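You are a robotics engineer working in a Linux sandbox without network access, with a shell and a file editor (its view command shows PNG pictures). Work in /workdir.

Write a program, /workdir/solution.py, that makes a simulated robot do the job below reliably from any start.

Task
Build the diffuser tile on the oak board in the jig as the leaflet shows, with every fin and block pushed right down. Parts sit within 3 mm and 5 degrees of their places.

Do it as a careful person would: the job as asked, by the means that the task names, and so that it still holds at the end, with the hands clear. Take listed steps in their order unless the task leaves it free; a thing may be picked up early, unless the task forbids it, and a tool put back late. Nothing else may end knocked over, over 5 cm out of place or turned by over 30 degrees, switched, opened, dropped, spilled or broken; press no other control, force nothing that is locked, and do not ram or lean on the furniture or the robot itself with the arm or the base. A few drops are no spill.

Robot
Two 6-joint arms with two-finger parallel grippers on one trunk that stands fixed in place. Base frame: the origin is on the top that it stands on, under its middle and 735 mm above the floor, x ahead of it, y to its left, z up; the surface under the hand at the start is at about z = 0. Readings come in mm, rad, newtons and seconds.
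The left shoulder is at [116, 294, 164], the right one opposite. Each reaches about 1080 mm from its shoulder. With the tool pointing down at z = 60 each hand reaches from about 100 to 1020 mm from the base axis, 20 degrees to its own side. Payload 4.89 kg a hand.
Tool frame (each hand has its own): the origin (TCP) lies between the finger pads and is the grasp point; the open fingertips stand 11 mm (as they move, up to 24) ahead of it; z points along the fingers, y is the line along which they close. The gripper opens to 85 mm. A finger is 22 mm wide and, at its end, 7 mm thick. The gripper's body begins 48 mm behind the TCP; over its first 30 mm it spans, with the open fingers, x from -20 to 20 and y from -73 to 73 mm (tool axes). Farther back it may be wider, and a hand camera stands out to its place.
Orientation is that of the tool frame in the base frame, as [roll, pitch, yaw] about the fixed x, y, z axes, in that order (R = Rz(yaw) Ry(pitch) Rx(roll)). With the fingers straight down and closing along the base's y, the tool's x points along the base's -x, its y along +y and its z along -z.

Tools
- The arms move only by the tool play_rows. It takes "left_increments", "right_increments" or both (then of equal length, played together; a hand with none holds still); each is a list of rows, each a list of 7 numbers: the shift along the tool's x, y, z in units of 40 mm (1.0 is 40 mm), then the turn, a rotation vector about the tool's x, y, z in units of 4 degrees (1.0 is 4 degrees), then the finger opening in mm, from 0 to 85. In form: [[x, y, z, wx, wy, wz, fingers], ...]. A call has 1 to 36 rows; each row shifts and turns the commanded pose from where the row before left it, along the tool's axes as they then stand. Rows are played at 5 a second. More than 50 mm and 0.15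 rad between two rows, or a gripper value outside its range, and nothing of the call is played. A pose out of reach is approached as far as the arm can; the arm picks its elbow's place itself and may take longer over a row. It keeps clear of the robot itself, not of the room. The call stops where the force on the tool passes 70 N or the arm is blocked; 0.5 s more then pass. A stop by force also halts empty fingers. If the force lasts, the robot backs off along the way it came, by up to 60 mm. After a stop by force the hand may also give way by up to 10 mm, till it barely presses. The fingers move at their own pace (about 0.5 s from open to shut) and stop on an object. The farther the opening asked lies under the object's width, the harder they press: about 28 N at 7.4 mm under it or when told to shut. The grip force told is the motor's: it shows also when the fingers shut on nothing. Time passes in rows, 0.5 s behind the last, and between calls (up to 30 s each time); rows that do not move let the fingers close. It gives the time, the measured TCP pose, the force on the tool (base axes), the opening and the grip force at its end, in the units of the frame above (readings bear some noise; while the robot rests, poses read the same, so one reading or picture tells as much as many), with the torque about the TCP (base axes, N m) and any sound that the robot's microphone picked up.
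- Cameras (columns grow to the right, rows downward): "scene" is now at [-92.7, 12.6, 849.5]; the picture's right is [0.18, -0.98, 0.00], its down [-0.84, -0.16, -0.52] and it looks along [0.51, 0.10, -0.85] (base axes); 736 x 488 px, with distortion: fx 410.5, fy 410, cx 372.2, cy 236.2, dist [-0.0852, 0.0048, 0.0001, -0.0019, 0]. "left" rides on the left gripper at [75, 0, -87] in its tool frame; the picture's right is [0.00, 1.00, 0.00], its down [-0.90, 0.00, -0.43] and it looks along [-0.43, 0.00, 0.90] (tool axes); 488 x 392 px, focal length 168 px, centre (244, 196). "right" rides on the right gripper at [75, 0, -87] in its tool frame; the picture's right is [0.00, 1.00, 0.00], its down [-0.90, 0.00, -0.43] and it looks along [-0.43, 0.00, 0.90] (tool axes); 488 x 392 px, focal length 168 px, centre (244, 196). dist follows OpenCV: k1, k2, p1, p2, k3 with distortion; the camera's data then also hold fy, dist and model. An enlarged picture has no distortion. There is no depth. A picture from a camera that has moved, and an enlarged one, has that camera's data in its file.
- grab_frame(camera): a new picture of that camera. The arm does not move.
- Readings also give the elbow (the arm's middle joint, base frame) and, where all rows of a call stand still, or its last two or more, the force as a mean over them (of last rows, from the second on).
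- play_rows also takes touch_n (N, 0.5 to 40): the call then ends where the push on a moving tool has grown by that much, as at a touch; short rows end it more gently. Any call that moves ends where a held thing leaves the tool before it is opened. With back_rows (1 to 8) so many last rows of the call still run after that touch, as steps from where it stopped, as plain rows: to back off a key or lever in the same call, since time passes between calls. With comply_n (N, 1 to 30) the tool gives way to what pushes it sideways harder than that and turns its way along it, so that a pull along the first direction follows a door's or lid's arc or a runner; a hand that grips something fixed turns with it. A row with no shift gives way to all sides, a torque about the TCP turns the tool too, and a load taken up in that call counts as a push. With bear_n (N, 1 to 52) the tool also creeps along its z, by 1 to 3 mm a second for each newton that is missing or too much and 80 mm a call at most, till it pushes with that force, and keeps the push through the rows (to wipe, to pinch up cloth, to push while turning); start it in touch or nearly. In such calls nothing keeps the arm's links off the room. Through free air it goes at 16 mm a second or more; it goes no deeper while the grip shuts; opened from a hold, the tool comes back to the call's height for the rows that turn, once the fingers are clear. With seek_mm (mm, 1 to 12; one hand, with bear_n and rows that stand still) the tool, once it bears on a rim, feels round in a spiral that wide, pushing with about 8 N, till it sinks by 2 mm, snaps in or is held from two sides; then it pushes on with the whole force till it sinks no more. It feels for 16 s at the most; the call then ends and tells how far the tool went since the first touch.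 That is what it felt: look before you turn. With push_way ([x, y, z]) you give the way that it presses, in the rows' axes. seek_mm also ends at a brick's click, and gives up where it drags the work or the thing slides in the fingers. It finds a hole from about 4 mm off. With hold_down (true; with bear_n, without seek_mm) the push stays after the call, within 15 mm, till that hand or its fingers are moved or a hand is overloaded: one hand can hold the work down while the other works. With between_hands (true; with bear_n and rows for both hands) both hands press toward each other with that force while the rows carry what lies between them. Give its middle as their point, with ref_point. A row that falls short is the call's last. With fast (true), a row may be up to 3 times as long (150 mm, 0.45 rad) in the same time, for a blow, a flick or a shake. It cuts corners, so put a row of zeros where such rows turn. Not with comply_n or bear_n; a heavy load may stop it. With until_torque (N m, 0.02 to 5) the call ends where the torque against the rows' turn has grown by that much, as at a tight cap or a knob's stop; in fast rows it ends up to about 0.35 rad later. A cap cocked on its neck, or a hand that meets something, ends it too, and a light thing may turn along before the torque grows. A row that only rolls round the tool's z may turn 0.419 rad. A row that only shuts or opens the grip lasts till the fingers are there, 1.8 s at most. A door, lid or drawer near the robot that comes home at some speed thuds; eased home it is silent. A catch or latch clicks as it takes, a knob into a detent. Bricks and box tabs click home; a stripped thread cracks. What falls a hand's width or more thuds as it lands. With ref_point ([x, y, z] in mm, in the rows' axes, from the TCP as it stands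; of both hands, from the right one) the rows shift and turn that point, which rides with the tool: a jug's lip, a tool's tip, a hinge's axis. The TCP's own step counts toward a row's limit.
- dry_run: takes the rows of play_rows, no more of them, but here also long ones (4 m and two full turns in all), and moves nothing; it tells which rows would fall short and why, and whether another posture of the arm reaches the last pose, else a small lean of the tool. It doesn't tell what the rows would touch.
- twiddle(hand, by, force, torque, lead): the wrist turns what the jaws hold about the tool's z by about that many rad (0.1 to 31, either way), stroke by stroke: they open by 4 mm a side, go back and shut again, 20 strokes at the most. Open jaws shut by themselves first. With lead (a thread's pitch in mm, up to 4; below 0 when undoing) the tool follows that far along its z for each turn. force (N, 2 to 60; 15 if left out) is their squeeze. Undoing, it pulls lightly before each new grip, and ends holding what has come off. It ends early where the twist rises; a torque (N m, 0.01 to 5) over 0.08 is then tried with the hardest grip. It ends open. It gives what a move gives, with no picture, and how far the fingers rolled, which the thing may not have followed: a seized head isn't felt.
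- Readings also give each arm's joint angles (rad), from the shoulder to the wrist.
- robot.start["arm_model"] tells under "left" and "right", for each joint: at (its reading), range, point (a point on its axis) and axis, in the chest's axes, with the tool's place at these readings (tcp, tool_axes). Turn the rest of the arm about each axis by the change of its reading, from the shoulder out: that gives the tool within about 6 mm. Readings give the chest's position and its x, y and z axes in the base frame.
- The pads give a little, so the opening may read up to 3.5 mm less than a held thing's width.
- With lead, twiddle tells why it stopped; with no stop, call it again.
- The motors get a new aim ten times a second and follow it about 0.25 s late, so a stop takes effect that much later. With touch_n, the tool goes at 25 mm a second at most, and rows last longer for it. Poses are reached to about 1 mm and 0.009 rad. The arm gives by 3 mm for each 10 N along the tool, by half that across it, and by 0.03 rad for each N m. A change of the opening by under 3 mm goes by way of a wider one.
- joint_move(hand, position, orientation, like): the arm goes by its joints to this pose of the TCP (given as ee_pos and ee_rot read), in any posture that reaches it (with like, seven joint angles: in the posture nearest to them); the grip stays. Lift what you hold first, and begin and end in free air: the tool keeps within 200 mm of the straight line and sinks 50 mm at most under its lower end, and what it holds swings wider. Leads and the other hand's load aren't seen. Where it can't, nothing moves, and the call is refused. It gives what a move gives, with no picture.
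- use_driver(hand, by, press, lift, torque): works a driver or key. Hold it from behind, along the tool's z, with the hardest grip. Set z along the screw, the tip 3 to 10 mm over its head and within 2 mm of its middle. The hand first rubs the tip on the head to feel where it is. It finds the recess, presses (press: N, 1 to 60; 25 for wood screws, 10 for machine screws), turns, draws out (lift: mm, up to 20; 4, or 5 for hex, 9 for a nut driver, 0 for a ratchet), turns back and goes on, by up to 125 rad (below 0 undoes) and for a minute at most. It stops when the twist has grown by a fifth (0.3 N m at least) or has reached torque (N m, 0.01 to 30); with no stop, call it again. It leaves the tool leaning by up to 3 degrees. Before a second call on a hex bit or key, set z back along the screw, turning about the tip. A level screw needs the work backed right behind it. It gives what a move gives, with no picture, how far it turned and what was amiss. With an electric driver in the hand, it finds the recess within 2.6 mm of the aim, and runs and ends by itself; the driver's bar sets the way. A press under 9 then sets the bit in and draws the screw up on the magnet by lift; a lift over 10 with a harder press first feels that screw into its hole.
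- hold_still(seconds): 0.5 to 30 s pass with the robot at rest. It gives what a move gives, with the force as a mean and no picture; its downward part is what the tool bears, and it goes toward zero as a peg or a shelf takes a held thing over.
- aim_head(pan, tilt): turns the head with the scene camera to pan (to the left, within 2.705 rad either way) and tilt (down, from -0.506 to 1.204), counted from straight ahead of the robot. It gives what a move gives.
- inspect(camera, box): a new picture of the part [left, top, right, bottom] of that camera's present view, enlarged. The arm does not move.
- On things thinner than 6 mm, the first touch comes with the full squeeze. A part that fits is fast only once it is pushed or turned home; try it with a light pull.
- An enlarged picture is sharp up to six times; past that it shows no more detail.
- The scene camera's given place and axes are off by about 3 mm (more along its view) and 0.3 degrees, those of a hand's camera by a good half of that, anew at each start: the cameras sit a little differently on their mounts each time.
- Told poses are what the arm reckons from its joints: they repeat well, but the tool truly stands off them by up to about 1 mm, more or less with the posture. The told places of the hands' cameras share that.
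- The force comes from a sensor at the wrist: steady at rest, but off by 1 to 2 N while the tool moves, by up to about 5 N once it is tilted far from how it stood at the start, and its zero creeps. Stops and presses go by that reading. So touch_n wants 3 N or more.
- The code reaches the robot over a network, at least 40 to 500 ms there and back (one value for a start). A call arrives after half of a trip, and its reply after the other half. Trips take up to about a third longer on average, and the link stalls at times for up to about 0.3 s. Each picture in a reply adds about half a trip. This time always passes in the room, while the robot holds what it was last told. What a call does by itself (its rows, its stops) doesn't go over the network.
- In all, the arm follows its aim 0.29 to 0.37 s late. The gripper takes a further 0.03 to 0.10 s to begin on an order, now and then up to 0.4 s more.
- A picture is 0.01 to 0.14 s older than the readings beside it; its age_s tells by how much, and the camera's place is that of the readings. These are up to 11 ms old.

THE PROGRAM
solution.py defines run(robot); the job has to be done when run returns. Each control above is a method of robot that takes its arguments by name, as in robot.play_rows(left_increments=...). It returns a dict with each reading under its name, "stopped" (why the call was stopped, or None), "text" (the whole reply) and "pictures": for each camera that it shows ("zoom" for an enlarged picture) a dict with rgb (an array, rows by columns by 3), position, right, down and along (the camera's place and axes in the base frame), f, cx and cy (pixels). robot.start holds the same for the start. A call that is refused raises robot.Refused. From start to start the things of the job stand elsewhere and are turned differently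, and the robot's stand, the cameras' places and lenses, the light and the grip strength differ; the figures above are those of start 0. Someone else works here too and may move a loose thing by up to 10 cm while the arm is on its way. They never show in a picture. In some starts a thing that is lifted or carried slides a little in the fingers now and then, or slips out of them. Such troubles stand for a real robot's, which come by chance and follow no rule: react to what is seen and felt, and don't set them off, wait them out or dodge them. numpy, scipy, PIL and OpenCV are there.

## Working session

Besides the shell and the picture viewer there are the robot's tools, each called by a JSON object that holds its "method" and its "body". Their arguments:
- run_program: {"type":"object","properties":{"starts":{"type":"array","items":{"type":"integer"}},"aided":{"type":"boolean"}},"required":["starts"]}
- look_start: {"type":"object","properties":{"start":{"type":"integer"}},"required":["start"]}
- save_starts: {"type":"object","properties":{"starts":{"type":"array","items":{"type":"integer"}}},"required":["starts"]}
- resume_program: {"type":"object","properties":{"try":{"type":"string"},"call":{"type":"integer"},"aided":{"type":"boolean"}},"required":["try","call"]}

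Start 0 reads:
time: 0.0
left_ee_pos: [606.8, 517.3, 262.1]
left_ee_rot: [-3.141, 0.0, -3.141]
left_ft_force: [0.0, 0.0, 0.0]
left_ft_torque: [0.0, 0.0, 0.0]
left_width: 85.1
left_finger_force: 0.0
left_joint angles: [-0.421, 0.131, 0.0, 1.649, 1.778, 1.571, -0.419]
left_elbow: [114.0, 435.9, 585.0]
right_ee_pos: [559.5, -42.0, 257.7]
right_ee_rot: [3.14, 0.0, 3.14]
right_ft_force: [0.0, 0.0, 0.0]
right_ft_torque: [0.0, 0.0, 0.0]
right_width: 85.1
right_finger_force: 0.1
right_joint angles: [0.431, 0.302, 0.0, 1.45, 1.752, 1.571, 0.433]
right_elbow: [172.0, -361.0, 570.0]
chest position: [-0.1, -0.0, 164.1]
chest axes: [[1.0, -0.0002, 0.0], [0.0002, 1.0, 0.0], [0.0, 0.0, 1.0]]
head pan, tilt: [0.185, 1.019]
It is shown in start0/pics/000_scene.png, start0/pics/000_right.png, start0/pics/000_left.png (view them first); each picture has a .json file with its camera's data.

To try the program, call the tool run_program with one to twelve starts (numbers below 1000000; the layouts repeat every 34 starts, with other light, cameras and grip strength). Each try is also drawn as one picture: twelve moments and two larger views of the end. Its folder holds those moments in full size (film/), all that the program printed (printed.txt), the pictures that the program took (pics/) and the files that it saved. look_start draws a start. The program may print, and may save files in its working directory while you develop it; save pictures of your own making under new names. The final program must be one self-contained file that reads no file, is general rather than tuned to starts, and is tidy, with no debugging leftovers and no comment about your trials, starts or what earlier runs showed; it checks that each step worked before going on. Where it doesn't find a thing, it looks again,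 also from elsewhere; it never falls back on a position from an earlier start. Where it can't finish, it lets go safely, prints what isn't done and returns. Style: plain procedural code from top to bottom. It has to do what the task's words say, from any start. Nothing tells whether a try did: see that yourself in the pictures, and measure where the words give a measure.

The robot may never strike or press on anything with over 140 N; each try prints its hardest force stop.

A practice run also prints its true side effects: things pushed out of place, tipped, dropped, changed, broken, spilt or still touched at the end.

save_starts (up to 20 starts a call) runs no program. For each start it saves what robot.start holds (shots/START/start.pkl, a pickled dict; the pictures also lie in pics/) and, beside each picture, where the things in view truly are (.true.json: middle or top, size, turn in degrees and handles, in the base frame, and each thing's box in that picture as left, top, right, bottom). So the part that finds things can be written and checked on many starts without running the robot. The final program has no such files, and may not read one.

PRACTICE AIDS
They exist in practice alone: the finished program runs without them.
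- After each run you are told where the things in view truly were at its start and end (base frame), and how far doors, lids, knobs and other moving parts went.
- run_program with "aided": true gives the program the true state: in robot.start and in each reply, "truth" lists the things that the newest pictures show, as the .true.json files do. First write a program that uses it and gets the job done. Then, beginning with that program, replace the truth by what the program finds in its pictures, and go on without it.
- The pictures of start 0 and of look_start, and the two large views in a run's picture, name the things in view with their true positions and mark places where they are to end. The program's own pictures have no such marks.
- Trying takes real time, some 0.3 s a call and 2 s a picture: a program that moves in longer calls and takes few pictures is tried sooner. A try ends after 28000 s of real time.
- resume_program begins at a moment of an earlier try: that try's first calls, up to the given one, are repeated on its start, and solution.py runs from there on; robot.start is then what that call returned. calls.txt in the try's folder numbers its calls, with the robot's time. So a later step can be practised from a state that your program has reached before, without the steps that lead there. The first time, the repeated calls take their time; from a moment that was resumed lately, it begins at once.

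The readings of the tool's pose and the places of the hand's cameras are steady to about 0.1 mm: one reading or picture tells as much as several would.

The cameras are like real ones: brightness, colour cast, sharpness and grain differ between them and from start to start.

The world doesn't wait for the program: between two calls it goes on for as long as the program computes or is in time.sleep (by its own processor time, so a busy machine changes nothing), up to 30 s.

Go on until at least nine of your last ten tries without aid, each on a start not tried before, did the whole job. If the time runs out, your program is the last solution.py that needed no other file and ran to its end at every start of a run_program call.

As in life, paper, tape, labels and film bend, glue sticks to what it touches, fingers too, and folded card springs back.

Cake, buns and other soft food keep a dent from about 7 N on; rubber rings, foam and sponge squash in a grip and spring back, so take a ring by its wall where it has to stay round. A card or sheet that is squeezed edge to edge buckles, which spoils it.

```bash
cd /workdir; ls -laR . | head -50; cat start0/pics/*.json; nproc; python3 -c "import cv2, numpy, scipy; print(cv2.__version__, numpy.__version__, scipy.__version__)"
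```

```text
.:
total 16
drwxr-xr-x  4 agent agent 4096 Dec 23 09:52 .
drwxr-xr-x 22 root  root  4096 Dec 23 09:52 ..
drwxr-xr-x  2 agent agent 4096 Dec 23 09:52 pics
drwxr-xr-x  3 agent agent 4096 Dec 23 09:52 start0

./pics:
total 8
drwxr-xr-x 2 agent agent 4096 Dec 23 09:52 .
drwxr-xr-x 4 agent agent 4096 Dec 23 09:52 ..

./start0:
total 12
drwxr-xr-x 3 agent agent 4096 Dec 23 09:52 .
drwxr-xr-x 4 agent agent 4096 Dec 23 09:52 ..
drwxr-xr-x 2 agent agent 4096 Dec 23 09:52 pics

./start0/pics:
total 1072
drwxr-xr-x 2 agent agent   4096 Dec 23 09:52 .
drwxr-xr-x 3 agent agent   4096 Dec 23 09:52 ..
-rw-r--r-- 1 agent agent    192 Jan  1  1970 000_left.json
-rw-r--r-- 1 agent agent 236187 Jan  1  1970 000_left.png
-rw-r--r-- 1 agent agent    194 Jan  1  1970 000_right.json
-rw-r--r-- 1 agent agent 277187 Jan  1  1970 000_right.png
-rw-r--r-- 1 agent agent    272 Jan  1  1970 000_scene.json
-rw-r--r-- 1 agent agent 560888 Jan  1  1970 000_scene.png
{"position": [531.5, 516.7, 349.3], "right": [-0.0017, 1.0, -0.002], "down": [0.9029, 0.0024, 0.4299], "along": [0.4299, -0.001, -0.9029], "f": 167.7, "cx": 244.0, "cy": 196.0, "age_s": 0.013}{"position": [485.6, -41.0, 344.2], "right": [-0.0007, 1.0, -0.0006], "down": [0.9027, 0.0008, 0.4304], "along": [0.4304, -0.0003, -0.9027], "f": 167.7, "cx": 244.0, "cy": 196.0, "age_s": 0.038}{"position": [-92.7, 12.6, 849.5], "right": [0.1835, -0.983, 0.0], "down": [-0.8374, -0.1563, -0.5237], "along": [0.5148, 0.0961, -0.8519], "f": 410.5, "cx": 372.2, "cy": 236.2, "fy": 410.0, "dist": [-0.0852, 0.0048, 0.0001, -0.0019, 0], "model": "radial", "age_s": 0.029}2
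4.12.0 2.3.5 1.16.1
```

View /workdir/start0/pics/000_scene.png

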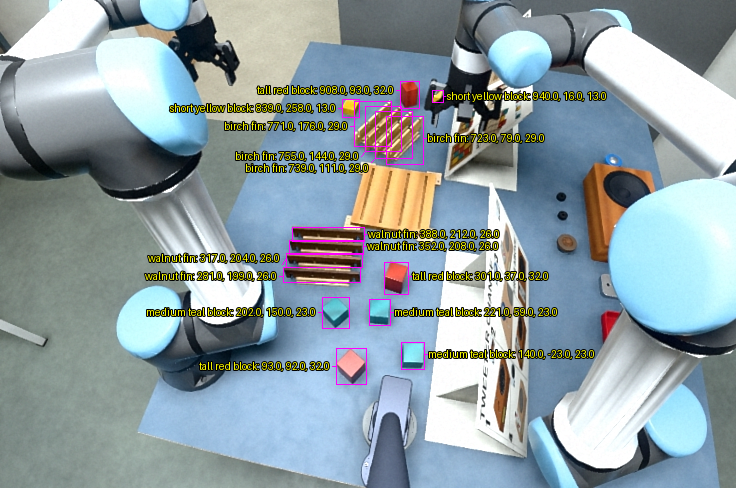

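View /workdir/start0/pics/000_right.png

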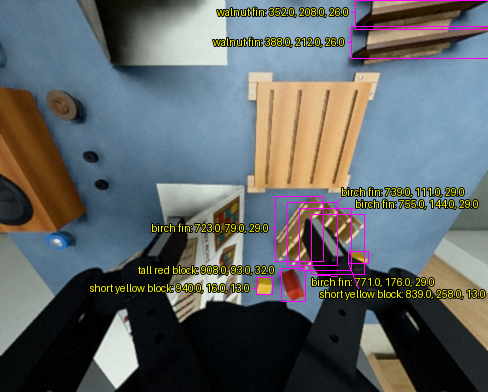

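View /workdir/start0/pics/000_left.png

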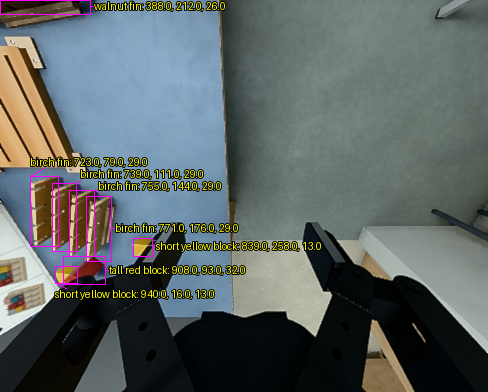

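{"method": "save_starts", "body": {"starts": [0,1,2,3,4,5,6,7,8,9,10,11,12,13,14,15,16,17,18,19]}}

```text
shots/0: start.pkl, pics/000_scene.true.json, pics/000_right.true.json, pics/000_left.true.json
shots/1: start.pkl, pics/000_scene.true.json, pics/000_right.true.json, pics/000_left.true.json
shots/2: start.pkl, pics/000_scene.true.json, pics/000_right.true.json, pics/000_left.true.json
shots/3: start.pkl, pics/000_scene.true.json, pics/000_right.true.json, pics/000_left.true.json
shots/4: start.pkl, pics/000_scene.true.json, pics/000_right.true.json, pics/000_left.true.json
shots/5: start.pkl, pics/000_scene.true.json, pics/000_right.true.json, pics/000_left.true.json
shots/6: start.pkl, pics/000_scene.true.json, pics/000_right.true.json, pics/000_left.true.json
shots/7: start.pkl, pics/000_scene.true.json, pics/000_right.true.json, pics/000_left.true.json
shots/8: start.pkl, pics/000_scene.true.json, pics/000_right.true.json, pics/000_left.true.json
shots/9: start.pkl, pics/000_scene.true.json, pics/000_right.true.json, pics/000_left.true.json
shots/10: start.pkl, pics/000_scene.true.json, pics/000_right.true.json, pics/000_left.true.json
shots/11: start.pkl, pics/000_scene.true.json, pics/000_right.true.json, pics/000_left.true.json
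shots/12: start.pkl, pics/000_scene.true.json, pics/000_right.true.json, pics/000_left.true.json
shots/13: start.pkl, pics/000_scene.true.json, pics/000_right.true.json, pics/000_left.true.json
shots/14: start.pkl, pics/000_scene.true.json, pics/000_right.true.json, pics/000_left.true.json
shots/15: start.pkl, pics/000_scene.true.json, pics/000_right.true.json, pics/000_left.true.json
shots/16: start.pkl, pics/000_scene.true.json, pics/000_right.true.json, pics/000_left.true.json
shots/17: start.pkl, pics/000_scene.true.json, pics/000_right.true.json, pics/000_left.true.json
shots/18: start.pkl, pics/000_scene.true.json, pics/000_right.true.json, pics/000_left.true.json
shots/19: start.pkl, pics/000_scene.true.json, pics/000_right.true.json, pics/000_left.true.json
```

{"method": "look_start", "body": {"start": 1}}

```text
time: 0.0
left_ee_pos: [596.4, 299.1, 254.0]
left_ee_rot: [-3.142, 0.0, 3.142]
left_ft_force: [0.0, 0.0, 0.0]
left_ft_torque: [0.0, 0.0, 0.0]
left_width: 85.2
left_finger_force: 0.2
left_joint angles: [-0.024, 0.122, 0.0, 1.681, 1.803, 1.571, -0.024]
left_elbow: [111.9, 414.0, 586.1]
right_ee_pos: [540.3, -151.6, 328.2]
right_ee_rot: [3.142, 0.002, -3.142]
right_ft_force: [0.0, 0.0, 0.0]
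right_ft_torque: [0.0, 0.0, 0.0]
right_width: 85.2
right_finger_force: 0.0
right_joint angles: [0.264, 0.098, 0.0, 1.517, 1.616, 1.571, 0.264]
right_elbow: [99.1, -402.1, 587.0]
chest position: [-0.1, -0.1, 163.9]
chest axes: [[1.0, 0.0, 0.0], [0.0, 1.0, 0.0], [0.0, 0.0, 1.0]]
head pan, tilt: [0.422, 0.958]
pictures: runs/002_start1/pics/000_scene.png, runs/002_start1/pics/000_right.png, runs/002_start1/pics/000_left.png
```

```bash
cd /workdir; ls shots/0 shots/0/pics; cat shots/0/pics/000_scene.true.json; echo; python3 -c "
import pickle
d=pickle.load(open('shots/0/start.pkl','rb'))
for k,v in d.items():
    if k=='pictures':
        for c,p in v.items(): print(c,{a:(b if a!='rgb' else b.shape) for a,b in p.items()})
    else: print(k,v)
"
```

```text
shots/0:
pics
start.pkl

shots/0/pics:
000_left.json
000_left.png
000_left.true.json
000_right.json
000_right.png
000_right.true.json
000_scene.json
000_scene.png
000_scene.true.json
{"time_s": 0.0, "things": [{"name": "birch fin", "centre": [771.0, 176.0, 29.0], "size": [167.0, 6.0, 46.0], "yaw": 154.0, "tilt": 0, "foot_top_z": [6.0, 52.0], "box": [354, 101, 391, 146]}, {"name": "walnut fin", "centre": [388.0, 212.0, 26.0], "size": [167.0, 6.0, 40.0], "yaw": -83.0, "tilt": 0, "foot_top_z": [6.0, 46.0], "box": [292, 227, 364, 241]}, {"name": "birch fin", "centre": [755.0, 144.0, 29.0], "size": [167.0, 6.0, 46.0], "yaw": 154.0, "tilt": 0, "foot_top_z": [6.0, 52.0], "box": [365, 106, 401, 151]}, {"name": "walnut fin", "centre": [352.0, 208.0, 26.0], "size": [167.0, 6.0, 40.0], "yaw": -83.0, "tilt": 0, "foot_top_z": [6.0, 46.0], "box": [289, 240, 363, 254]}, {"name": "birch fin", "centre": [739.0, 111.0, 29.0], "size": [167.0, 6.0, 46.0], "yaw": 154.0, "tilt": 0, "foot_top_z": [6.0, 52.0], "box": [375, 111, 412, 158]}, {"name":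 "walnut fin", "centre": [317.0, 204.0, 26.0], "size": [167.0, 6.0, 40.0], "yaw": -83.0, "tilt": 0, "foot_top_z": [6.0, 46.0], "box": [286, 253, 362, 267]}, {"name": "birch fin", "centre": [723.0, 79.0, 29.0], "size": [167.0, 6.0, 46.0], "yaw": 154.0, "tilt": 0, "foot_top_z": [6.0, 52.0], "box": [386, 116, 423, 164]}, {"name": "walnut fin", "centre": [281.0, 199.0, 26.0], "size": [167.0, 6.0, 40.0], "yaw": -83.0, "tilt": 0, "foot_top_z": [6.0, 46.0], "box": [283, 267, 360, 282]}, {"name": "medium teal block", "centre": [221.0, 59.0, 23.0], "size": [40.0, 40.0, 46.0], "yaw": -174.0, "tilt": 0, "foot_top_z": [0.0, 46.0], "box": [369, 299, 390, 325]}, {"name": "short yellow block", "centre": [839.0, 258.0, 13.0], "size": [40.0, 40.0, 26.0], "yaw": 172.0, "tilt": 0, "foot_top_z": [0.0, 26.0], "box": [342, 99, 359, 117]}, {"name": "tall red block", "centre": [93.0, 92.0, 32.0], "size": [40.0, 40.0, 64.0], "yaw": 149.0, "tilt": 0, "foot_top_z": [0.0, 64.0], "box": [336, 348, 366, 384]}, {"name": "short yellow block", "centre": [940.0, 16.0, 13.0], "size": [40.0, 40.0, 26.0], "yaw": 172.0, "tilt": 0, "foot_top_z": [0.0, 26.0], "box": [432, 90, 443, 102]}, {"name": "tall red block", "centre": [301.0, 37.0, 32.0], "size": [40.0, 40.0, 64.0], "yaw": 171.0, "tilt": 0, "foot_top_z": [0.0, 64.0], "box": [384, 262, 408, 294]}, {"name": "medium teal block", "centre": [140.0, -23.0, 23.0], "size": [40.0, 40.0, 46.0], "yaw": -171.0, "tilt": 0, "foot_top_z": [0.0, 46.0], "box": [401, 342, 424, 369]}, {"name": "tall red block", "centre": [908.0, 93.0, 32.0], "size": [40.0, 40.0, 64.0], "yaw": -148.0, "tilt": 0, "foot_top_z": [0.0, 64.0], "box": [400, 81, 419, 108]}, {"name": "medium teal block", "centre": [202.0, 150.0, 23.0], "size": [40.0, 40.0, 46.0], "yaw": 144.0, "tilt": 0, "foot_top_z":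 [0.0, 46.0], "box": [322, 297, 349, 328]}]}
stopped None
text time: 0.0
left_ee_pos: [606.8, 517.3, 262.1]
left_ee_rot: [-3.141, 0.0, -3.141]
left_ft_force: [0.0, 0.0, 0.0]
left_ft_torque: [0.0, 0.0, 0.0]
left_width: 85.1
left_finger_force: 0.0
left_joint angles: [-0.421, 0.131, 0.0, 1.649, 1.778, 1.571, -0.419]
left_elbow: [114.0, 435.9, 585.0]
right_ee_pos: [559.5, -42.0, 257.7]
right_ee_rot: [3.14, 0.0, 3.14]
right_ft_force: [0.0, 0.0, 0.0]
right_ft_torque: [0.0, 0.0, 0.0]
right_width: 85.1
right_finger_force: 0.1
right_joint angles: [0.431, 0.302, 0.0, 1.45, 1.752, 1.571, 0.433]
right_elbow: [172.0, -361.0, 570.0]
chest position: [-0.1, -0.0, 164.1]
chest axes: [[1.0, -0.0002, 0.0], [0.0002, 1.0, 0.0], [0.0, 0.0, 1.0]]
head pan, tilt: [0.185, 1.019]
time 0.0
left_ee_pos [606.8, 517.3, 262.1]
left_ee_rot [-3.141, 0.0, -3.141]
left_ft_force [0.0, 0.0, 0.0]
left_ft_torque [0.0, 0.0, 0.0]
left_width 85.1
left_finger_force 0.0
left_joint angles [-0.421, 0.131, 0.0, 1.649, 1.778, 1.571, -0.419]
left_elbow [114.0, 435.9, 585.0]
right_ee_pos [559.5, -42.0, 257.7]
right_ee_rot [3.14, 0.0, 3.14]
right_ft_force [0.0, 0.0, 0.0]
right_ft_torque [0.0, 0.0, 0.0]
right_width 85.1
right_finger_force 0.1
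right_joint angles [0.431, 0.302, 0.0, 1.45, 1.752, 1.571, 0.433]
right_elbow [172.0, -361.0, 570.0]
chest position [-0.1, -0.0, 164.1]
chest axes [[1.0, -0.0002, 0.0], [0.0002, 1.0, 0.0], [0.0, 0.0, 1.0]]
head pan, tilt [0.185, 1.019]
scene {'position': array([-92.7,  12.6, 849.5]), 'right': array([ 0.1835, -0.983 ,  0.    ]), 'down': array([-0.8374, -0.1563, -0.5237]), 'along': array([ 0.5148,  0.0961, -0.8519]), 'f': 410.5, 'cx': 372.2, 'cy': 236.2, 'fy': 410.0, 'dist': array([-0.0852,  0.0048,  0.0001, -0.0019,  0.    ]), 'model': 'radial', 'age_s': 0.029, 'rgb': (488, 736, 3)}
right {'position': array([485.6, -41. , 344.2]), 'right': array([-7.e-04,  1.e+00, -6.e-04]), 'down': array([9.027e-01, 8.000e-04, 4.304e-01]), 'along': array([ 4.304e-01, -3.000e-04, -9.027e-01]), 'f': 167.7, 'cx': 244.0, 'cy': 196.0, 'age_s': 0.038, 'rgb': (392, 488, 3)}
left {'position': array([531.5, 516.7, 349.3]), 'right': array([-0.0017,  1.    , -0.002 ]), 'down': array([0.9029, 0.0024, 0.4299]), 'along': array([ 0.4299, -0.001 , -0.9029]), 'f': 167.7, 'cx': 244.0, 'cy': 196.0, 'age_s': 0.013, 'rgb': (392, 488, 3)}
arm_model {'left': {'at': [-0.41993, 0.13073, 0.0, 1.64846, 1.77919, 1.5708, -0.41975], 'range': [[-2.96706, 2.96706], [-1.65806, 1.95477], [0.0, 0.0], [0.03491, 2.86234], [-1.15192, 4.76475], [-2.96706, 2.96706], [-3.05433, 3.05433]], 'point': [[60.0, 420.0, 0.0], [116.3, 294.0, 0.0], [116.3, 294.0, 0.0], [113.4, 436.2, 421.4], [463.6, 592.5, 340.3], [515.4, 476.6, 340.3], [606.7, 517.3, 240.3]], 'axis': [[0.0, 0.0, -1.0], [-0.4077, 0.9131, 0.0], [0.0, 0.0, 0.0], [-0.4077, 0.9131, 0.0], [0.4077, -0.9131, 0.0], [0.9131, 0.4077, -0.0001], [0.0001, 0.0001, 1.0]], 'slides': [False, False, False, False, False, False, False], 'tcp': [606.7, 517.3, 98.3], 'tool_axes': [[-1.0, -0.0002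, 0.0001], [-0.0002, 1.0, -0.0001], [-0.0001, -0.0001, -1.0]]}, 'right': {'at': [0.43197, 0.30124, 0.0, 1.44967, 1.75179, 1.5701, 0.43267], 'range': [[-2.96706, 2.96706], [-1.65806, 1.95477], [0.0, 0.0], [0.03491, 2.86234], [-1.15192, 4.76475], [-2.96706, 2.96706], [-3.05433, 3.05433]], 'point': [[60.0, -420.0, 0.0], [2.2, -294.7, 0.0], [2.2, -294.7, 0.0], [171.6, -360.9, 405.9], [521.8, -199.4, 335.7], [468.7, -84.1, 335.7], [559.5, -42.1, 235.8]], 'axis': [[0.0, 0.0, 1.0], [-0.4186, 0.9082, 0.0], [0.0, 0.0, 0.0], [-0.4186, 0.9082, 0.0], [0.4186, -0.9082, 0.0], [-0.9082, -0.4186, -0.0008], [0.0004, 0.001, -1.0]], 'slides': [False, False, False, False, False, False, False], 'tcp': [559.6, -42.0, 93.7], 'tool_axes': [[-1.0, 0.0007, -0.0004], [0.0007, 1.0, 0.001], [0.0004, 0.001, -1.0]]}}
```

View /workdir/runs/002_start1/pics/000_scene.png

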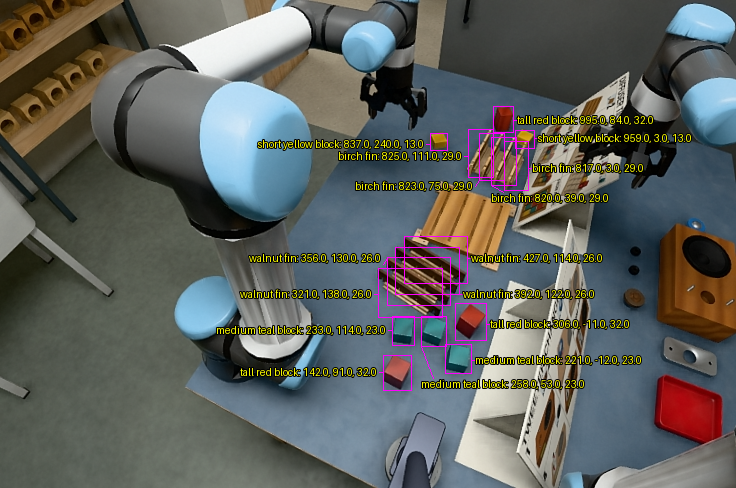

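{"method": "save_starts", "body": {"starts": [20,21,22,23,24,25,26,27,28,29,30,31,32,33]}}

```text
shots/20: start.pkl, pics/000_scene.true.json, pics/000_right.true.json, pics/000_left.true.json
shots/21: start.pkl, pics/000_scene.true.json, pics/000_right.true.json, pics/000_left.true.json
shots/22: start.pkl, pics/000_scene.true.json, pics/000_right.true.json, pics/000_left.true.json
shots/23: start.pkl, pics/000_scene.true.json, pics/000_right.true.json, pics/000_left.true.json
shots/24: start.pkl, pics/000_scene.true.json, pics/000_right.true.json, pics/000_left.true.json
shots/25: start.pkl, pics/000_scene.true.json, pics/000_right.true.json, pics/000_left.true.json
shots/26: start.pkl, pics/000_scene.true.json, pics/000_right.true.json, pics/000_left.true.json
shots/27: start.pkl, pics/000_scene.true.json, pics/000_right.true.json, pics/000_left.true.json
shots/28: start.pkl, pics/000_scene.true.json, pics/000_right.true.json, pics/000_left.true.json
shots/29: start.pkl, pics/000_scene.true.json, pics/000_right.true.json, pics/000_left.true.json
shots/30: start.pkl, pics/000_scene.true.json, pics/000_right.true.json, pics/000_left.true.json
shots/31: start.pkl, pics/000_scene.true.json, pics/000_right.true.json, pics/000_left.true.json
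shots/32: start.pkl, pics/000_scene.true.json, pics/000_right.true.json, pics/000_left.true.json
shots/33: start.pkl, pics/000_scene.true.json, pics/000_right.true.json, pics/000_left.true.json
```

```bash
cd /workdir; mkdir -p w; cat > w/mont.py <<'E'
import pickle, numpy as np, cv2, sys
for k in range(0,34,6):
    ims=[]
    for s in range(k,k+6):
        if s<34:
            d=pickle.load(open(f'shots/{s}/start.pkl','rb'))
            im=d['pictures']['scene']['rgb'][:,:,::-1].copy()
            cv2.putText(im,str(s),(10,30),0,1,(0,0,255),2)
        else: im=np.zeros_like(ims[0])
        ims.append(im)
    cv2.imwrite(f'w/m{k}.png',np.vstack([np.hstack(ims[i:i+2]) for i in (0,2,4)]))
E
python3 w/mont.py
```

```text
(no output)
```

View /workdir/w/m0.png

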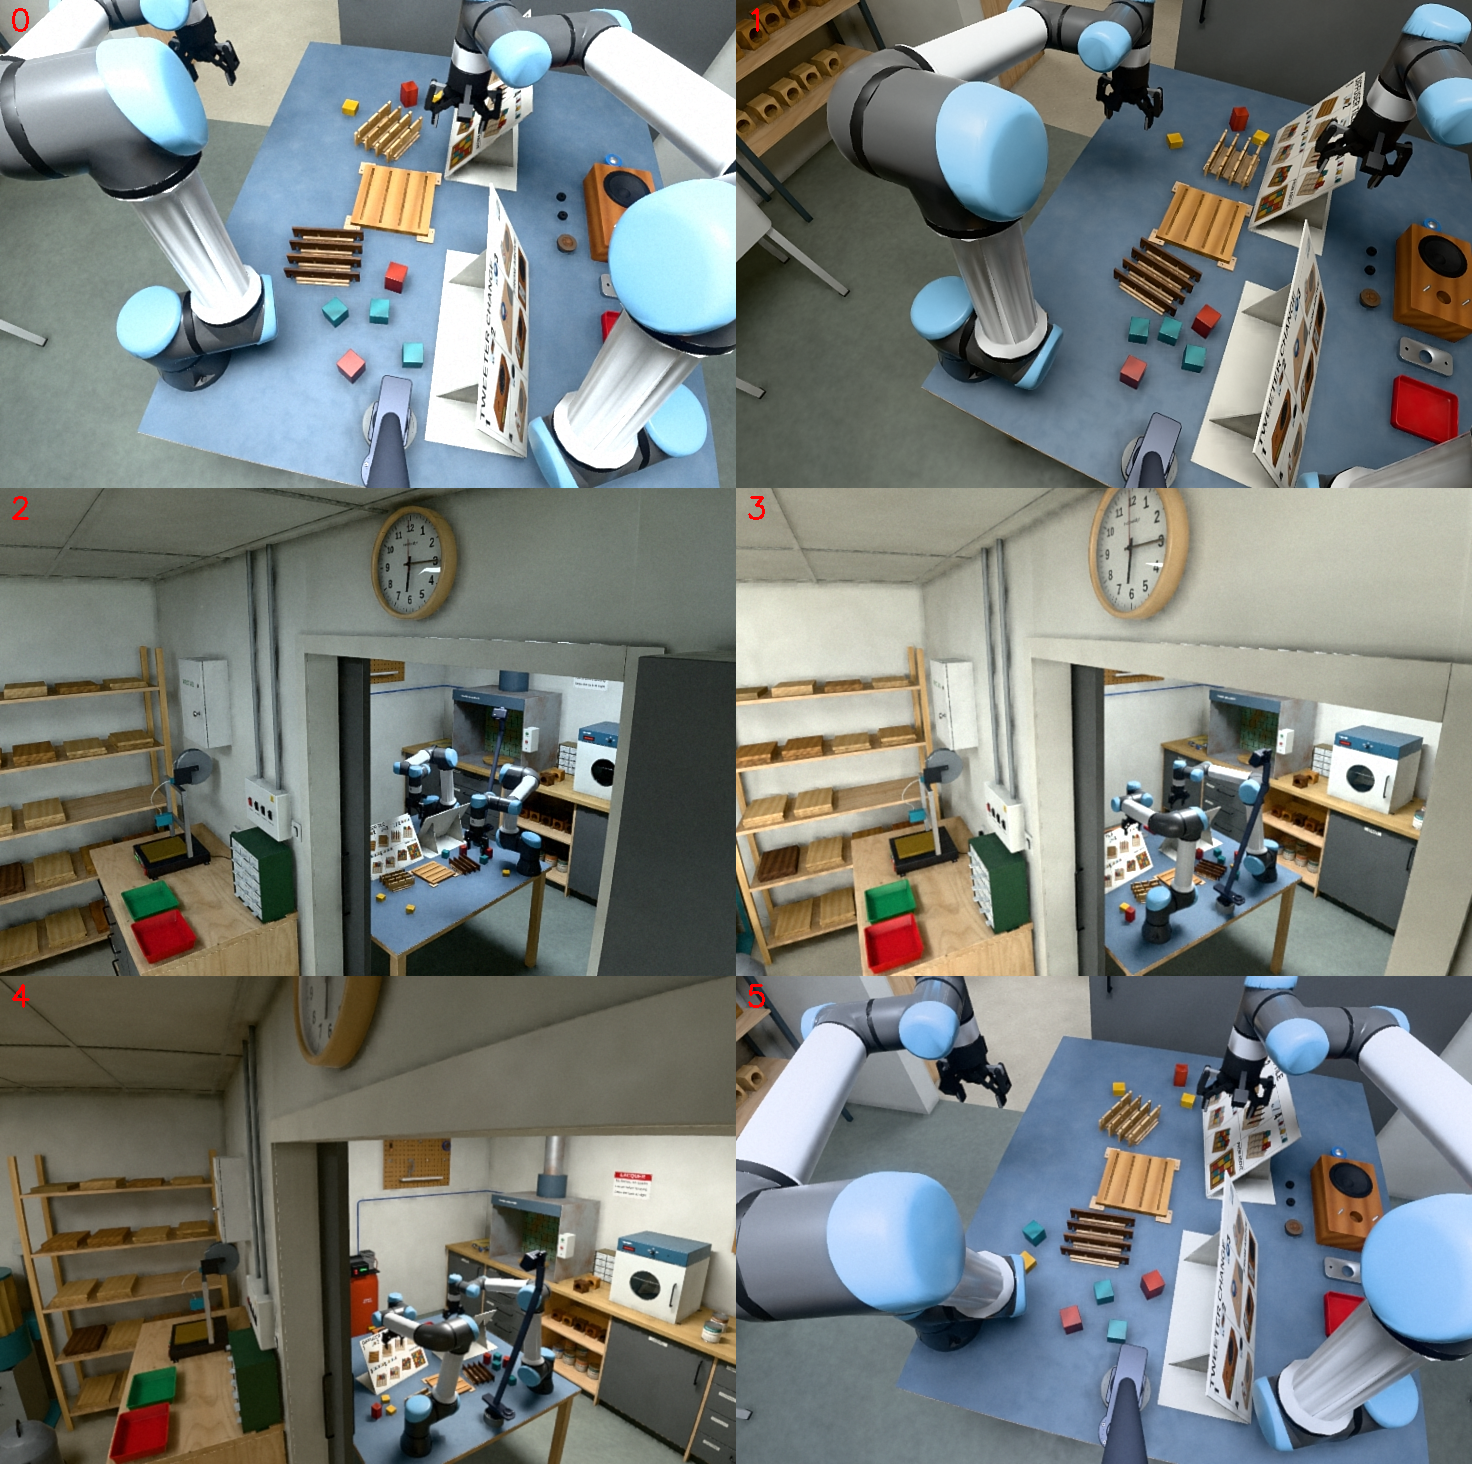

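View /workdir/w/m6.png

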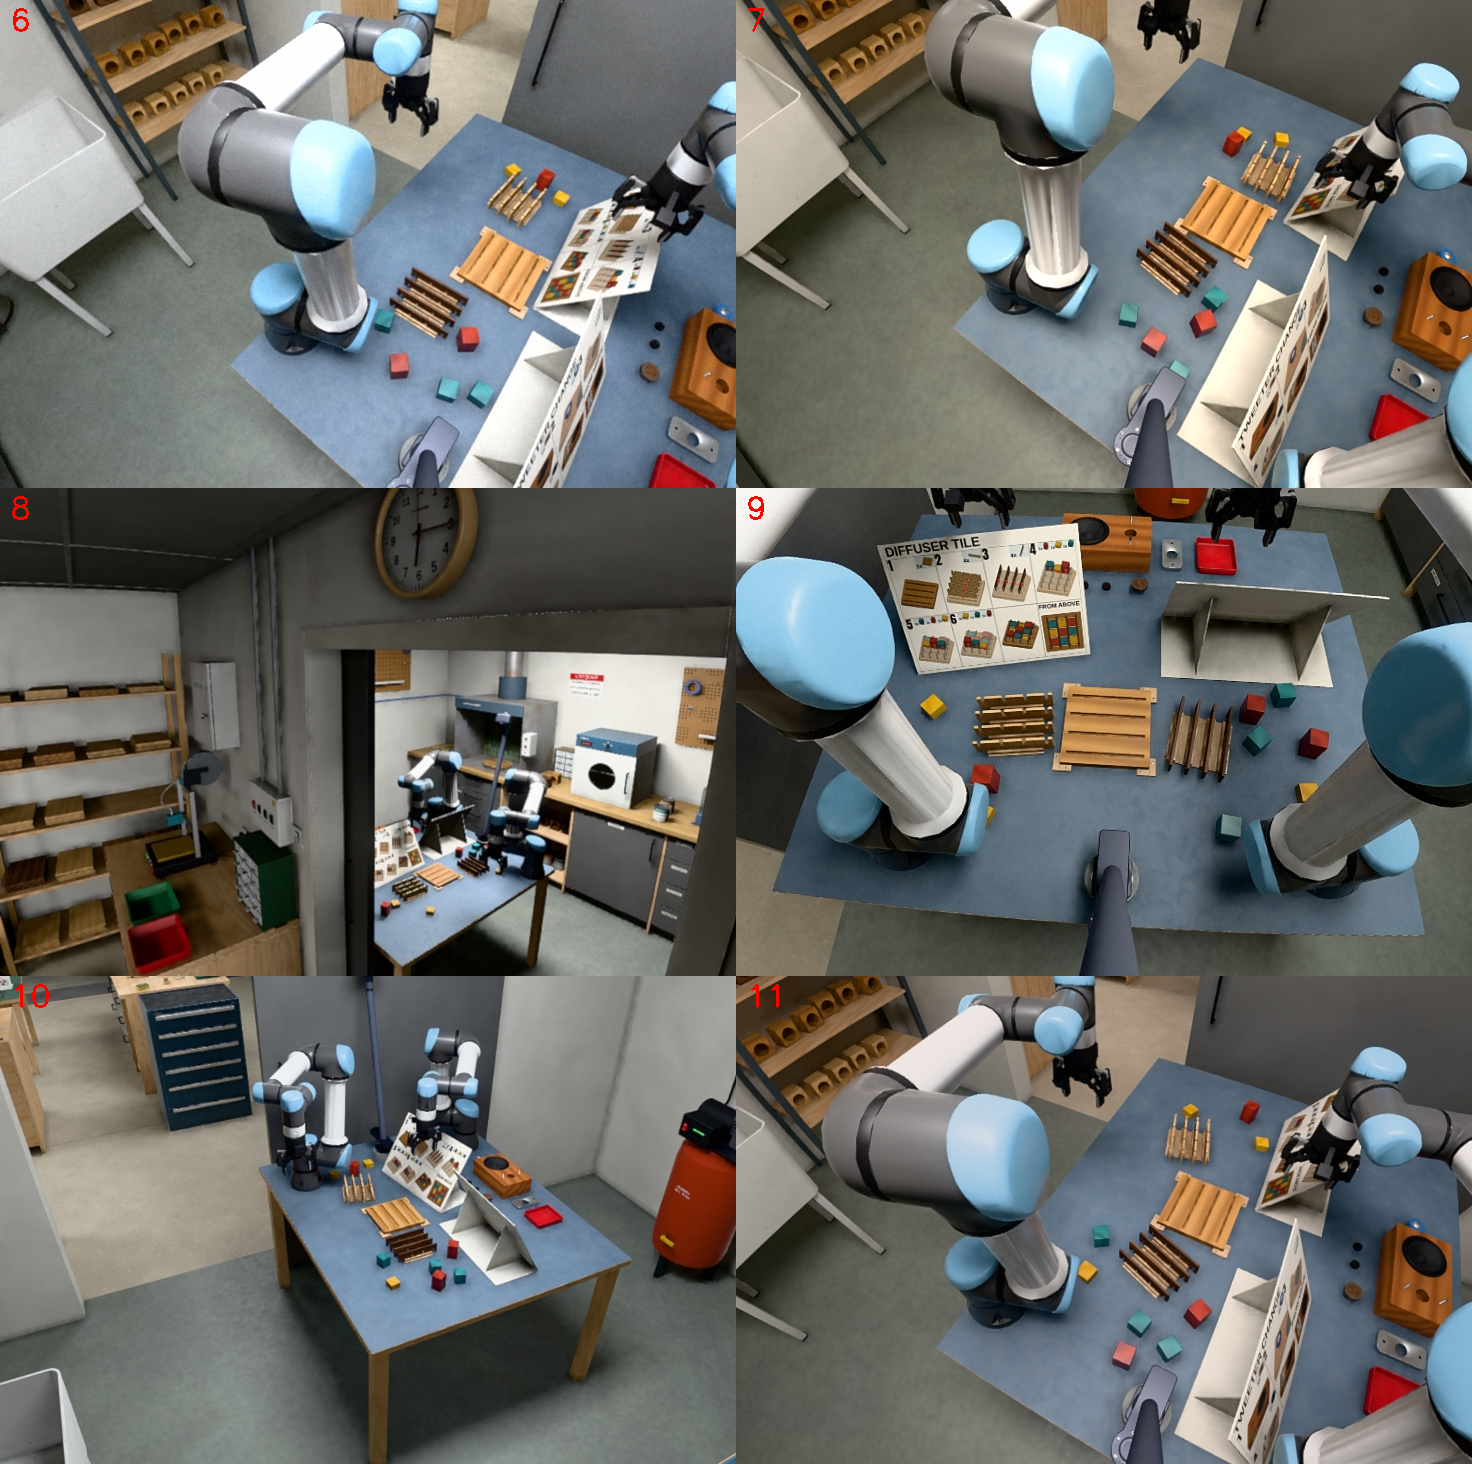

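```bash
cd /workdir; cat > w/lay.py <<'E'
import pickle, numpy as np, json,glob
np.set_printoptions(precision=2,suppress=True,linewidth=200)
for s in range(34):
    d=pickle.load(open(f'shots/{s}/start.pkl','rb'))
    p=d['pictures']['scene']
    th={}
    for f in glob.glob(f'shots/{s}/pics/*.true.json'):
        for t in json.load(open(f))['things']:
            th[(t['name'],tuple(t['centre']))]=t
    names=[k[0] for k in th]
    w=np.mean([k[1] for k in th if k[0]=='walnut fin'],0); b=np.mean([k[1] for k in th if k[0]=='birch fin'],0)
    print(s,'cam',p['position'].round(),round(p['f']),p['rgb'].shape[:2],d.get('head pan, tilt'),'L',d['left_ee_pos'],'R',d['right_ee_pos'],'w',w.round(),'b',b.round(),{n.split()[-2][:3]:names.count(n) for n in sorted(set(names))}, 'base',d['arm_model']['left']['point'][0],d['arm_model']['right']['point'][0], d['pictures']['left']['f'], d['pictures']['left']['rgb'].shape[:2])
E
python3 w/lay.py
python3 - <<'E'
import pickle, numpy as np, cv2
ims=[]
for s in range(12,34):
    d=pickle.load(open(f'/workdir/shots/{s}/start.pkl','rb'))
    im=d['pictures']['scene']['rgb'][:,:,::-1].copy()
    im=cv2.resize(im,(368,244),interpolation=cv2.INTER_AREA)
    cv2.putText(im,str(s),(10,30),0,1,(0,0,255),2); ims.append(im)
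ims+= [np.zeros_like(im)]*2
cv2.imwrite('/workdir/w/m.png',np.vstack([np.hstack(ims[i:i+4]) for i in range(0,24,4)]))
E
```

```text
0 cam [-93.  13. 850.] 410 (488, 736) [0.185, 1.019] L [606.8, 517.3, 262.1] R [559.5, -42.0, 257.7] w [334. 206.  26.] b [747. 128.  29.] {'bir': 4, 'tea': 3, 'yel': 2, 'red': 3, 'wal': 4} base [60.0, 420.0, 0.0] [60.0, -420.0, 0.0] 167.7 (392, 488)
1 cam [-94.  30. 854.] 409 (488, 736) [0.422, 0.958] L [596.4, 299.1, 254.0] R [540.3, -151.6, 328.2] w [374. 126.  26.] b [821.  57.  29.] {'bir': 4, 'tea': 3, 'yel': 2, 'red': 3, 'wal': 4} base [60.0, 420.0, 0.0] [60.0, -420.0, 0.0] 167.7 (392, 488)
2 cam [2397. 1842. 1449.] 473 (488, 736) None L [581.9, 419.9, 305.9] R [557.0, -69.9, 337.6] w [334. 146.  26.] b [772.  22.  29.] {'bir': 4, 'tea': 2, 'yel': 3, 'red': 3, 'wal': 4} base [60.0, 420.0, 0.0] [60.0, -420.0, 0.0] 167.7 (392, 488)Traceback (most recent call last):
  File "/workdir/w/lay.py", line 12, in <module>
    print(s,'cam',p['position'].round(),round(p['f']),p['rgb'].shape[:2],d.get('head pan, tilt'),'L',d['left_ee_pos'],'R',d['right_ee_pos'],'w',w.round(),'b',b.round(),{n.split()[-2][:3]:names.count(n) for n in sorted(set(names))}, 'base',d['arm_model']['left']['point'][0],d['arm_model']['right']['point'][0], d['pictures']['left']['f'], d['pictures']['left']['rgb'].shape[:2])
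                                                                                                                                                                         ~~~~~~~~~^^^^
IndexError: list index out of range
```

View /workdir/w/m.png

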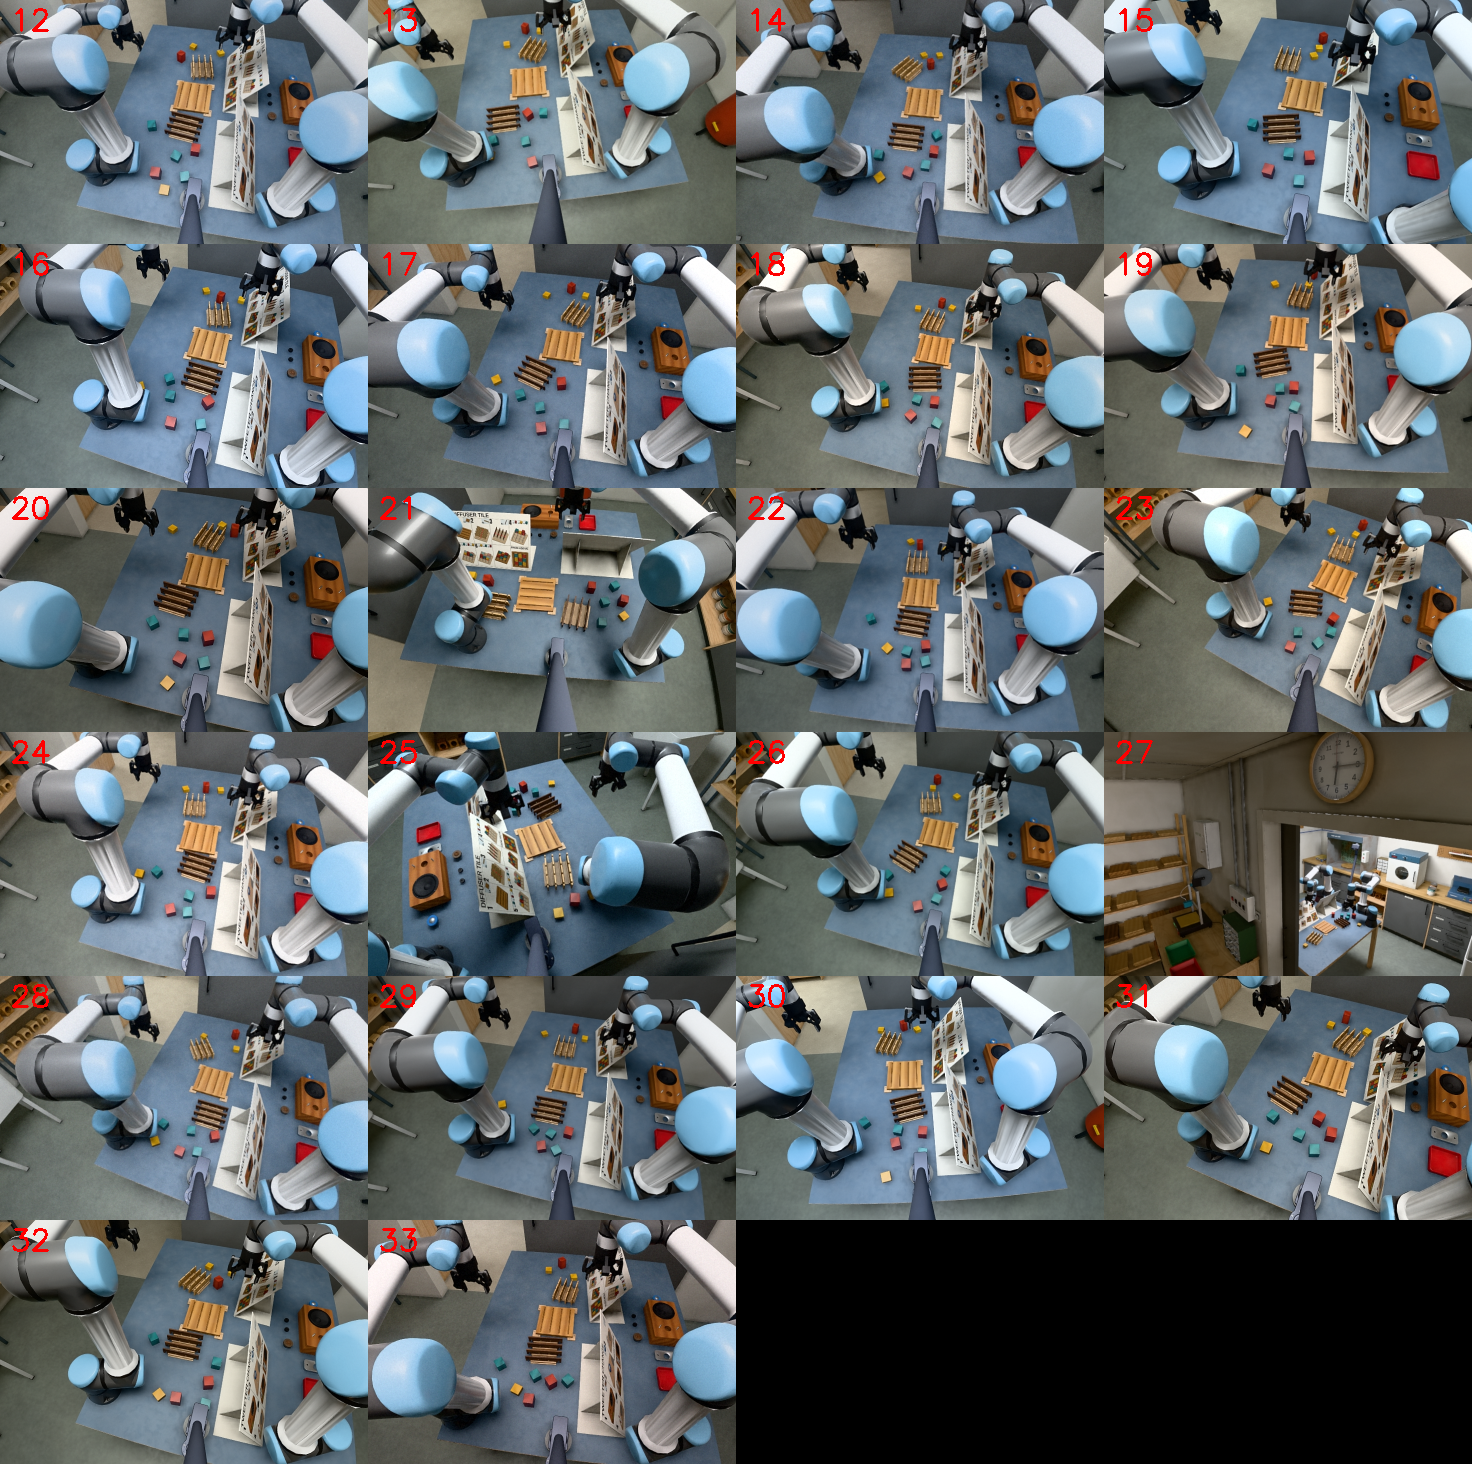

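```bash
cd /workdir; cat > w/lay.py <<'E'
import pickle, numpy as np, json,glob
np.set_printoptions(precision=2,suppress=True,linewidth=200)
other=set()
for s in range(34):
    d=pickle.load(open(f'shots/{s}/start.pkl','rb'))
    p=d['pictures']['scene']
    th={}
    for f in glob.glob(f'shots/{s}/pics/*.true.json'):
        for t in json.load(open(f))['things']:
            th[(t['name'],tuple(t['centre']))]=t
    names=[k[0] for k in th]
    w=np.mean([k[1] for k in th if k[0]=='walnut fin'],0); b=np.mean([k[1] for k in th if k[0]=='birch fin'],0)
    for k,t in th.items():
        if 'fin' not in k[0] and 'block' not in k[0]: print('   ',t)
    print(s,'cam',p['position'].round(),round(p['f']),'head' if d.get('head pan, tilt') else 'room','L',np.round(d['left_ee_pos']),'R',np.round(d['right_ee_pos']),'w',w[:2].round(),'b',b[:2].round(),[names.count(n) for n in ('tall red block','medium teal block','short yellow block')], d['arm_model']['left']['point'][0][:2], d['pictures']['left']['f'])
E
python3 w/lay.py
```

```text
0 cam [-93.  13. 850.] 410 head L [607. 517. 262.] R [560. -42. 258.] w [334. 206.] b [747. 128.] [3, 3, 2] [60.0, 420.0] 167.7
1 cam [-94.  30. 854.] 409 head L [596. 299. 254.] R [ 540. -152.  328.] w [374. 126.] b [821.  57.] [3, 3, 2] [60.0, 420.0] 167.7
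2 cam [2397. 1842. 1449.] 473 room L [582. 420. 306.] R [557. -70. 338.] w [334. 146.] b [772.  22.] [3, 2, 3] [60.0, 420.0] 167.7
    {'name': 'leaflet', 'centre': [581.0, 292.0, 133.0], 'size': [420.0, 193.0, 265.0], 'yaw': -81.0, 'tilt': 0, 'foot_top_z': [0.0, 265.0], 'box': [147, 128, 478, 314]}
    {'name': 'leaflet', 'centre': [566.0, -300.0, 133.0], 'size': [420.0, 193.0, 265.0], 'yaw': 90.0, 'tilt': 0, 'foot_top_z': [0.0, 265.0], 'box': [0, 136, 121, 214]}
3 cam [-1201.  1531.  1447.] 410 room L [506. 243. 305.] R [ 579. -169.  330.] w [ 276. -178.] b [324. 266.] [2, 3, 1] [60.0, 420.0] 167.7
    {'name': 'leaflet', 'centre': [580.0, 245.0, 133.0], 'size': [420.0, 193.0, 265.0], 'yaw': -77.0, 'tilt': 0, 'foot_top_z': [0.0, 265.0], 'box': [73, 140, 383, 374]}
    {'name': 'leaflet', 'centre': [565.0, -299.0, 133.0], 'size': [420.0, 193.0, 265.0], 'yaw': 90.0, 'tilt': 0, 'foot_top_z': [0.0, 265.0], 'box': [0, 154, 90, 243]}
4 cam [-1017.  1181.  1330.] 350 room L [471. 305. 260.] R [ 538. -156.  259.] w [ 304. -176.] b [285. 256.] [3, 3, 2] [60.0, 420.0] 167.7
5 cam [-93.  15. 850.] 377 head L [456. 418. 304.] R [ 552. -100.  295.] w [334. 136.] b [752. 138.] [3, 3, 2] [60.0, 420.0] 167.7
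6 cam [-101.   45.  856.] 357 head L [549. 432. 317.] R [ 548. -118.  332.] w [310. 185.] b [783. 148.] [3, 3, 2] [60.0, 420.0] 167.7
7 cam [-104.   37.  848.] 366 head L [631. 374. 340.] R [ 549. -113.  244.] w [335. 129.] b [747.  33.] [3, 3, 2] [60.0, 420.0] 167.7
8 cam [2151. 1562. 1349.] 402 room L [564. 483. 260.] R [552. -98. 256.] w [306. 158.] b [778.  96.] [2, 3, 3] [60.0, 420.0] 167.7
9 cam [-96.   4. 845.] 420 head L [592. 290. 322.] R [ 560. -200.  338.] w [ 301. -174.] b [312. 231.] [3, 3, 2] [60.0, 420.0] 167.7
10 cam [ 2344. -1151.  1541.] 620 room L [472. -52. 298.] R [ 475. -585.  348.] w [ 689. -213.] b [ 242. -241.] [3, 3, 2] [60.0, 420.0] 167.7
11 cam [-97.  34. 852.] 366 head L [517. 431. 276.] R [ 549. -117.  248.] w [321. 116.] b [758. 200.] [3, 3, 2] [60.0, 420.0] 167.7
12 cam [-94.  11. 848.] 378 head L [600. 402. 239.] R [556. -72. 338.] w [334.  90.] b [748.  53.] [3, 3, 2] [60.0, 420.0] 167.7
13 cam [-100.   -6.  842.] 356 head L [534. 448. 248.] R [556. -73. 318.] w [306. 212.] b [762.  36.] [3, 3, 2] [60.0, 420.0] 167.7
14 cam [-92.   8. 849.] 369 head L [498. 416. 270.] R [ 552. -101.  338.] w [304. 132.] b [770. 200.] [3, 3, 2] [60.0, 420.0] 167.7
15 cam [-92.  14. 850.] 421 head L [601. 505. 312.] R [468. -79. 342.] w [363. 140.] b [800. 200.] [3, 3, 2] [60.0, 420.0] 167.7
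16 cam [-94.  19. 849.] 399 head L [639. 380. 289.] R [556. -76. 342.] w [329.  65.] b [746.  64.] [3, 3, 2] [60.0, 420.0] 167.7
17 cam [-93.  12. 849.] 388 head L [516. 367. 248.] R [ 549. -118.  315.] w [335. 183.] b [760.  28.] [3, 3, 2] [60.0, 420.0] 167.7
18 cam [-92.  14. 850.] 359 head L [597. 495. 313.] R [ 548. -120.  276.] w [332.  89.] b [739. 122.] [3, 3, 2] [60.0, 420.0] 167.7
19 cam [-96.   6. 846.] 386 head L [562. 381. 262.] R [558. -62. 325.] w [332. 134.] b [784.  22.] [3, 3, 2] [60.0, 420.0] 167.7
20 cam [-95.  14. 847.] 438 head L [467. 310. 315.] R [554. -89. 310.] w [392. 166.] b [806.  87.] [3, 3, 2] [60.0, 420.0] 167.7
21 cam [-100.    5.  841.] 352 head L [334. 772. 340.] R [561. -22. 308.] w [226. -82.] b [238. 346.] [3, 3, 2] [60.0, 420.0] 167.7
22 cam [-91.   6. 850.] 371 head L [509. 311. 335.] R [555. -80. 246.] w [333.  89.] b [748. 108.] [3, 3, 2] [60.0, 420.0] 167.7
23 cam [-104.   28.  844.] 364 head L [556. 336. 242.] R [558. -60. 249.] w [318. 150.] b [745. 104.] [3, 3, 2] [60.0, 420.0] 167.7
24 cam [-92.  15. 850.] 379 head L [640. 376. 261.] R [553. -94. 269.] w [345.  56.] b [752. 146.] [3, 3, 2] [60.0, 420.0] 167.7
25 cam [-97. -26. 849.] 380 head L [386. -40. 329.] R [ 396. -460.  300.] w [ 669. -282.] b [ 246. -189.] [3, 3, 2] [60.0, 420.0] 167.7
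26 cam [-94.  16. 849.] 353 head L [557. 419. 333.] R [ 549. -116.  336.] w [334. 199.] b [747. 164.] [3, 3, 2] [60.0, 420.0] 167.7
27 cam [2202. 1392. 1475.] 404 room L [494. 362. 344.] R [ 615. -104.  264.] w [318. 171.] b [786. 144.] [3, 3, 2] [60.0, 420.0] 167.7
28 cam [-96.  23. 849.] 349 head L [499. 442. 260.] R [553. -95. 332.] w [311.  32.] b [753. 208.] [3, 3, 2] [60.0, 420.0] 167.7
29 cam [-93.  15. 849.] 353 head L [556. 440. 310.] R [ 546. -125.  292.] w [303. 128.] b [774. 131.] [3, 3, 2] [60.0, 420.0] 167.7
30 cam [-93.  -2. 848.] 366 head L [569. 477. 326.] R [560. -27. 319.] w [318.  52.] b [769. 173.] [3, 3, 2] [60.0, 420.0] 167.7
31 cam [-96.  24. 850.] 428 head L [537. 337. 303.] R [ 537. -163.  244.] w [381. 206.] b [810.  21.] [3, 3, 2] [60.0, 420.0] 167.7
32 cam [-95.  17. 848.] 400 head L [618. 477. 299.] R [558. -62. 282.] w [342. 140.] b [763. 179.] [3, 3, 2] [60.0, 420.0] 167.7
33 cam [-90.   9. 852.] 401 head L [466. 384. 307.] R [552. -98. 337.] w [390. 109.] b [800.  42.] [3, 3, 2] [60.0, 420.0] 167.7
```

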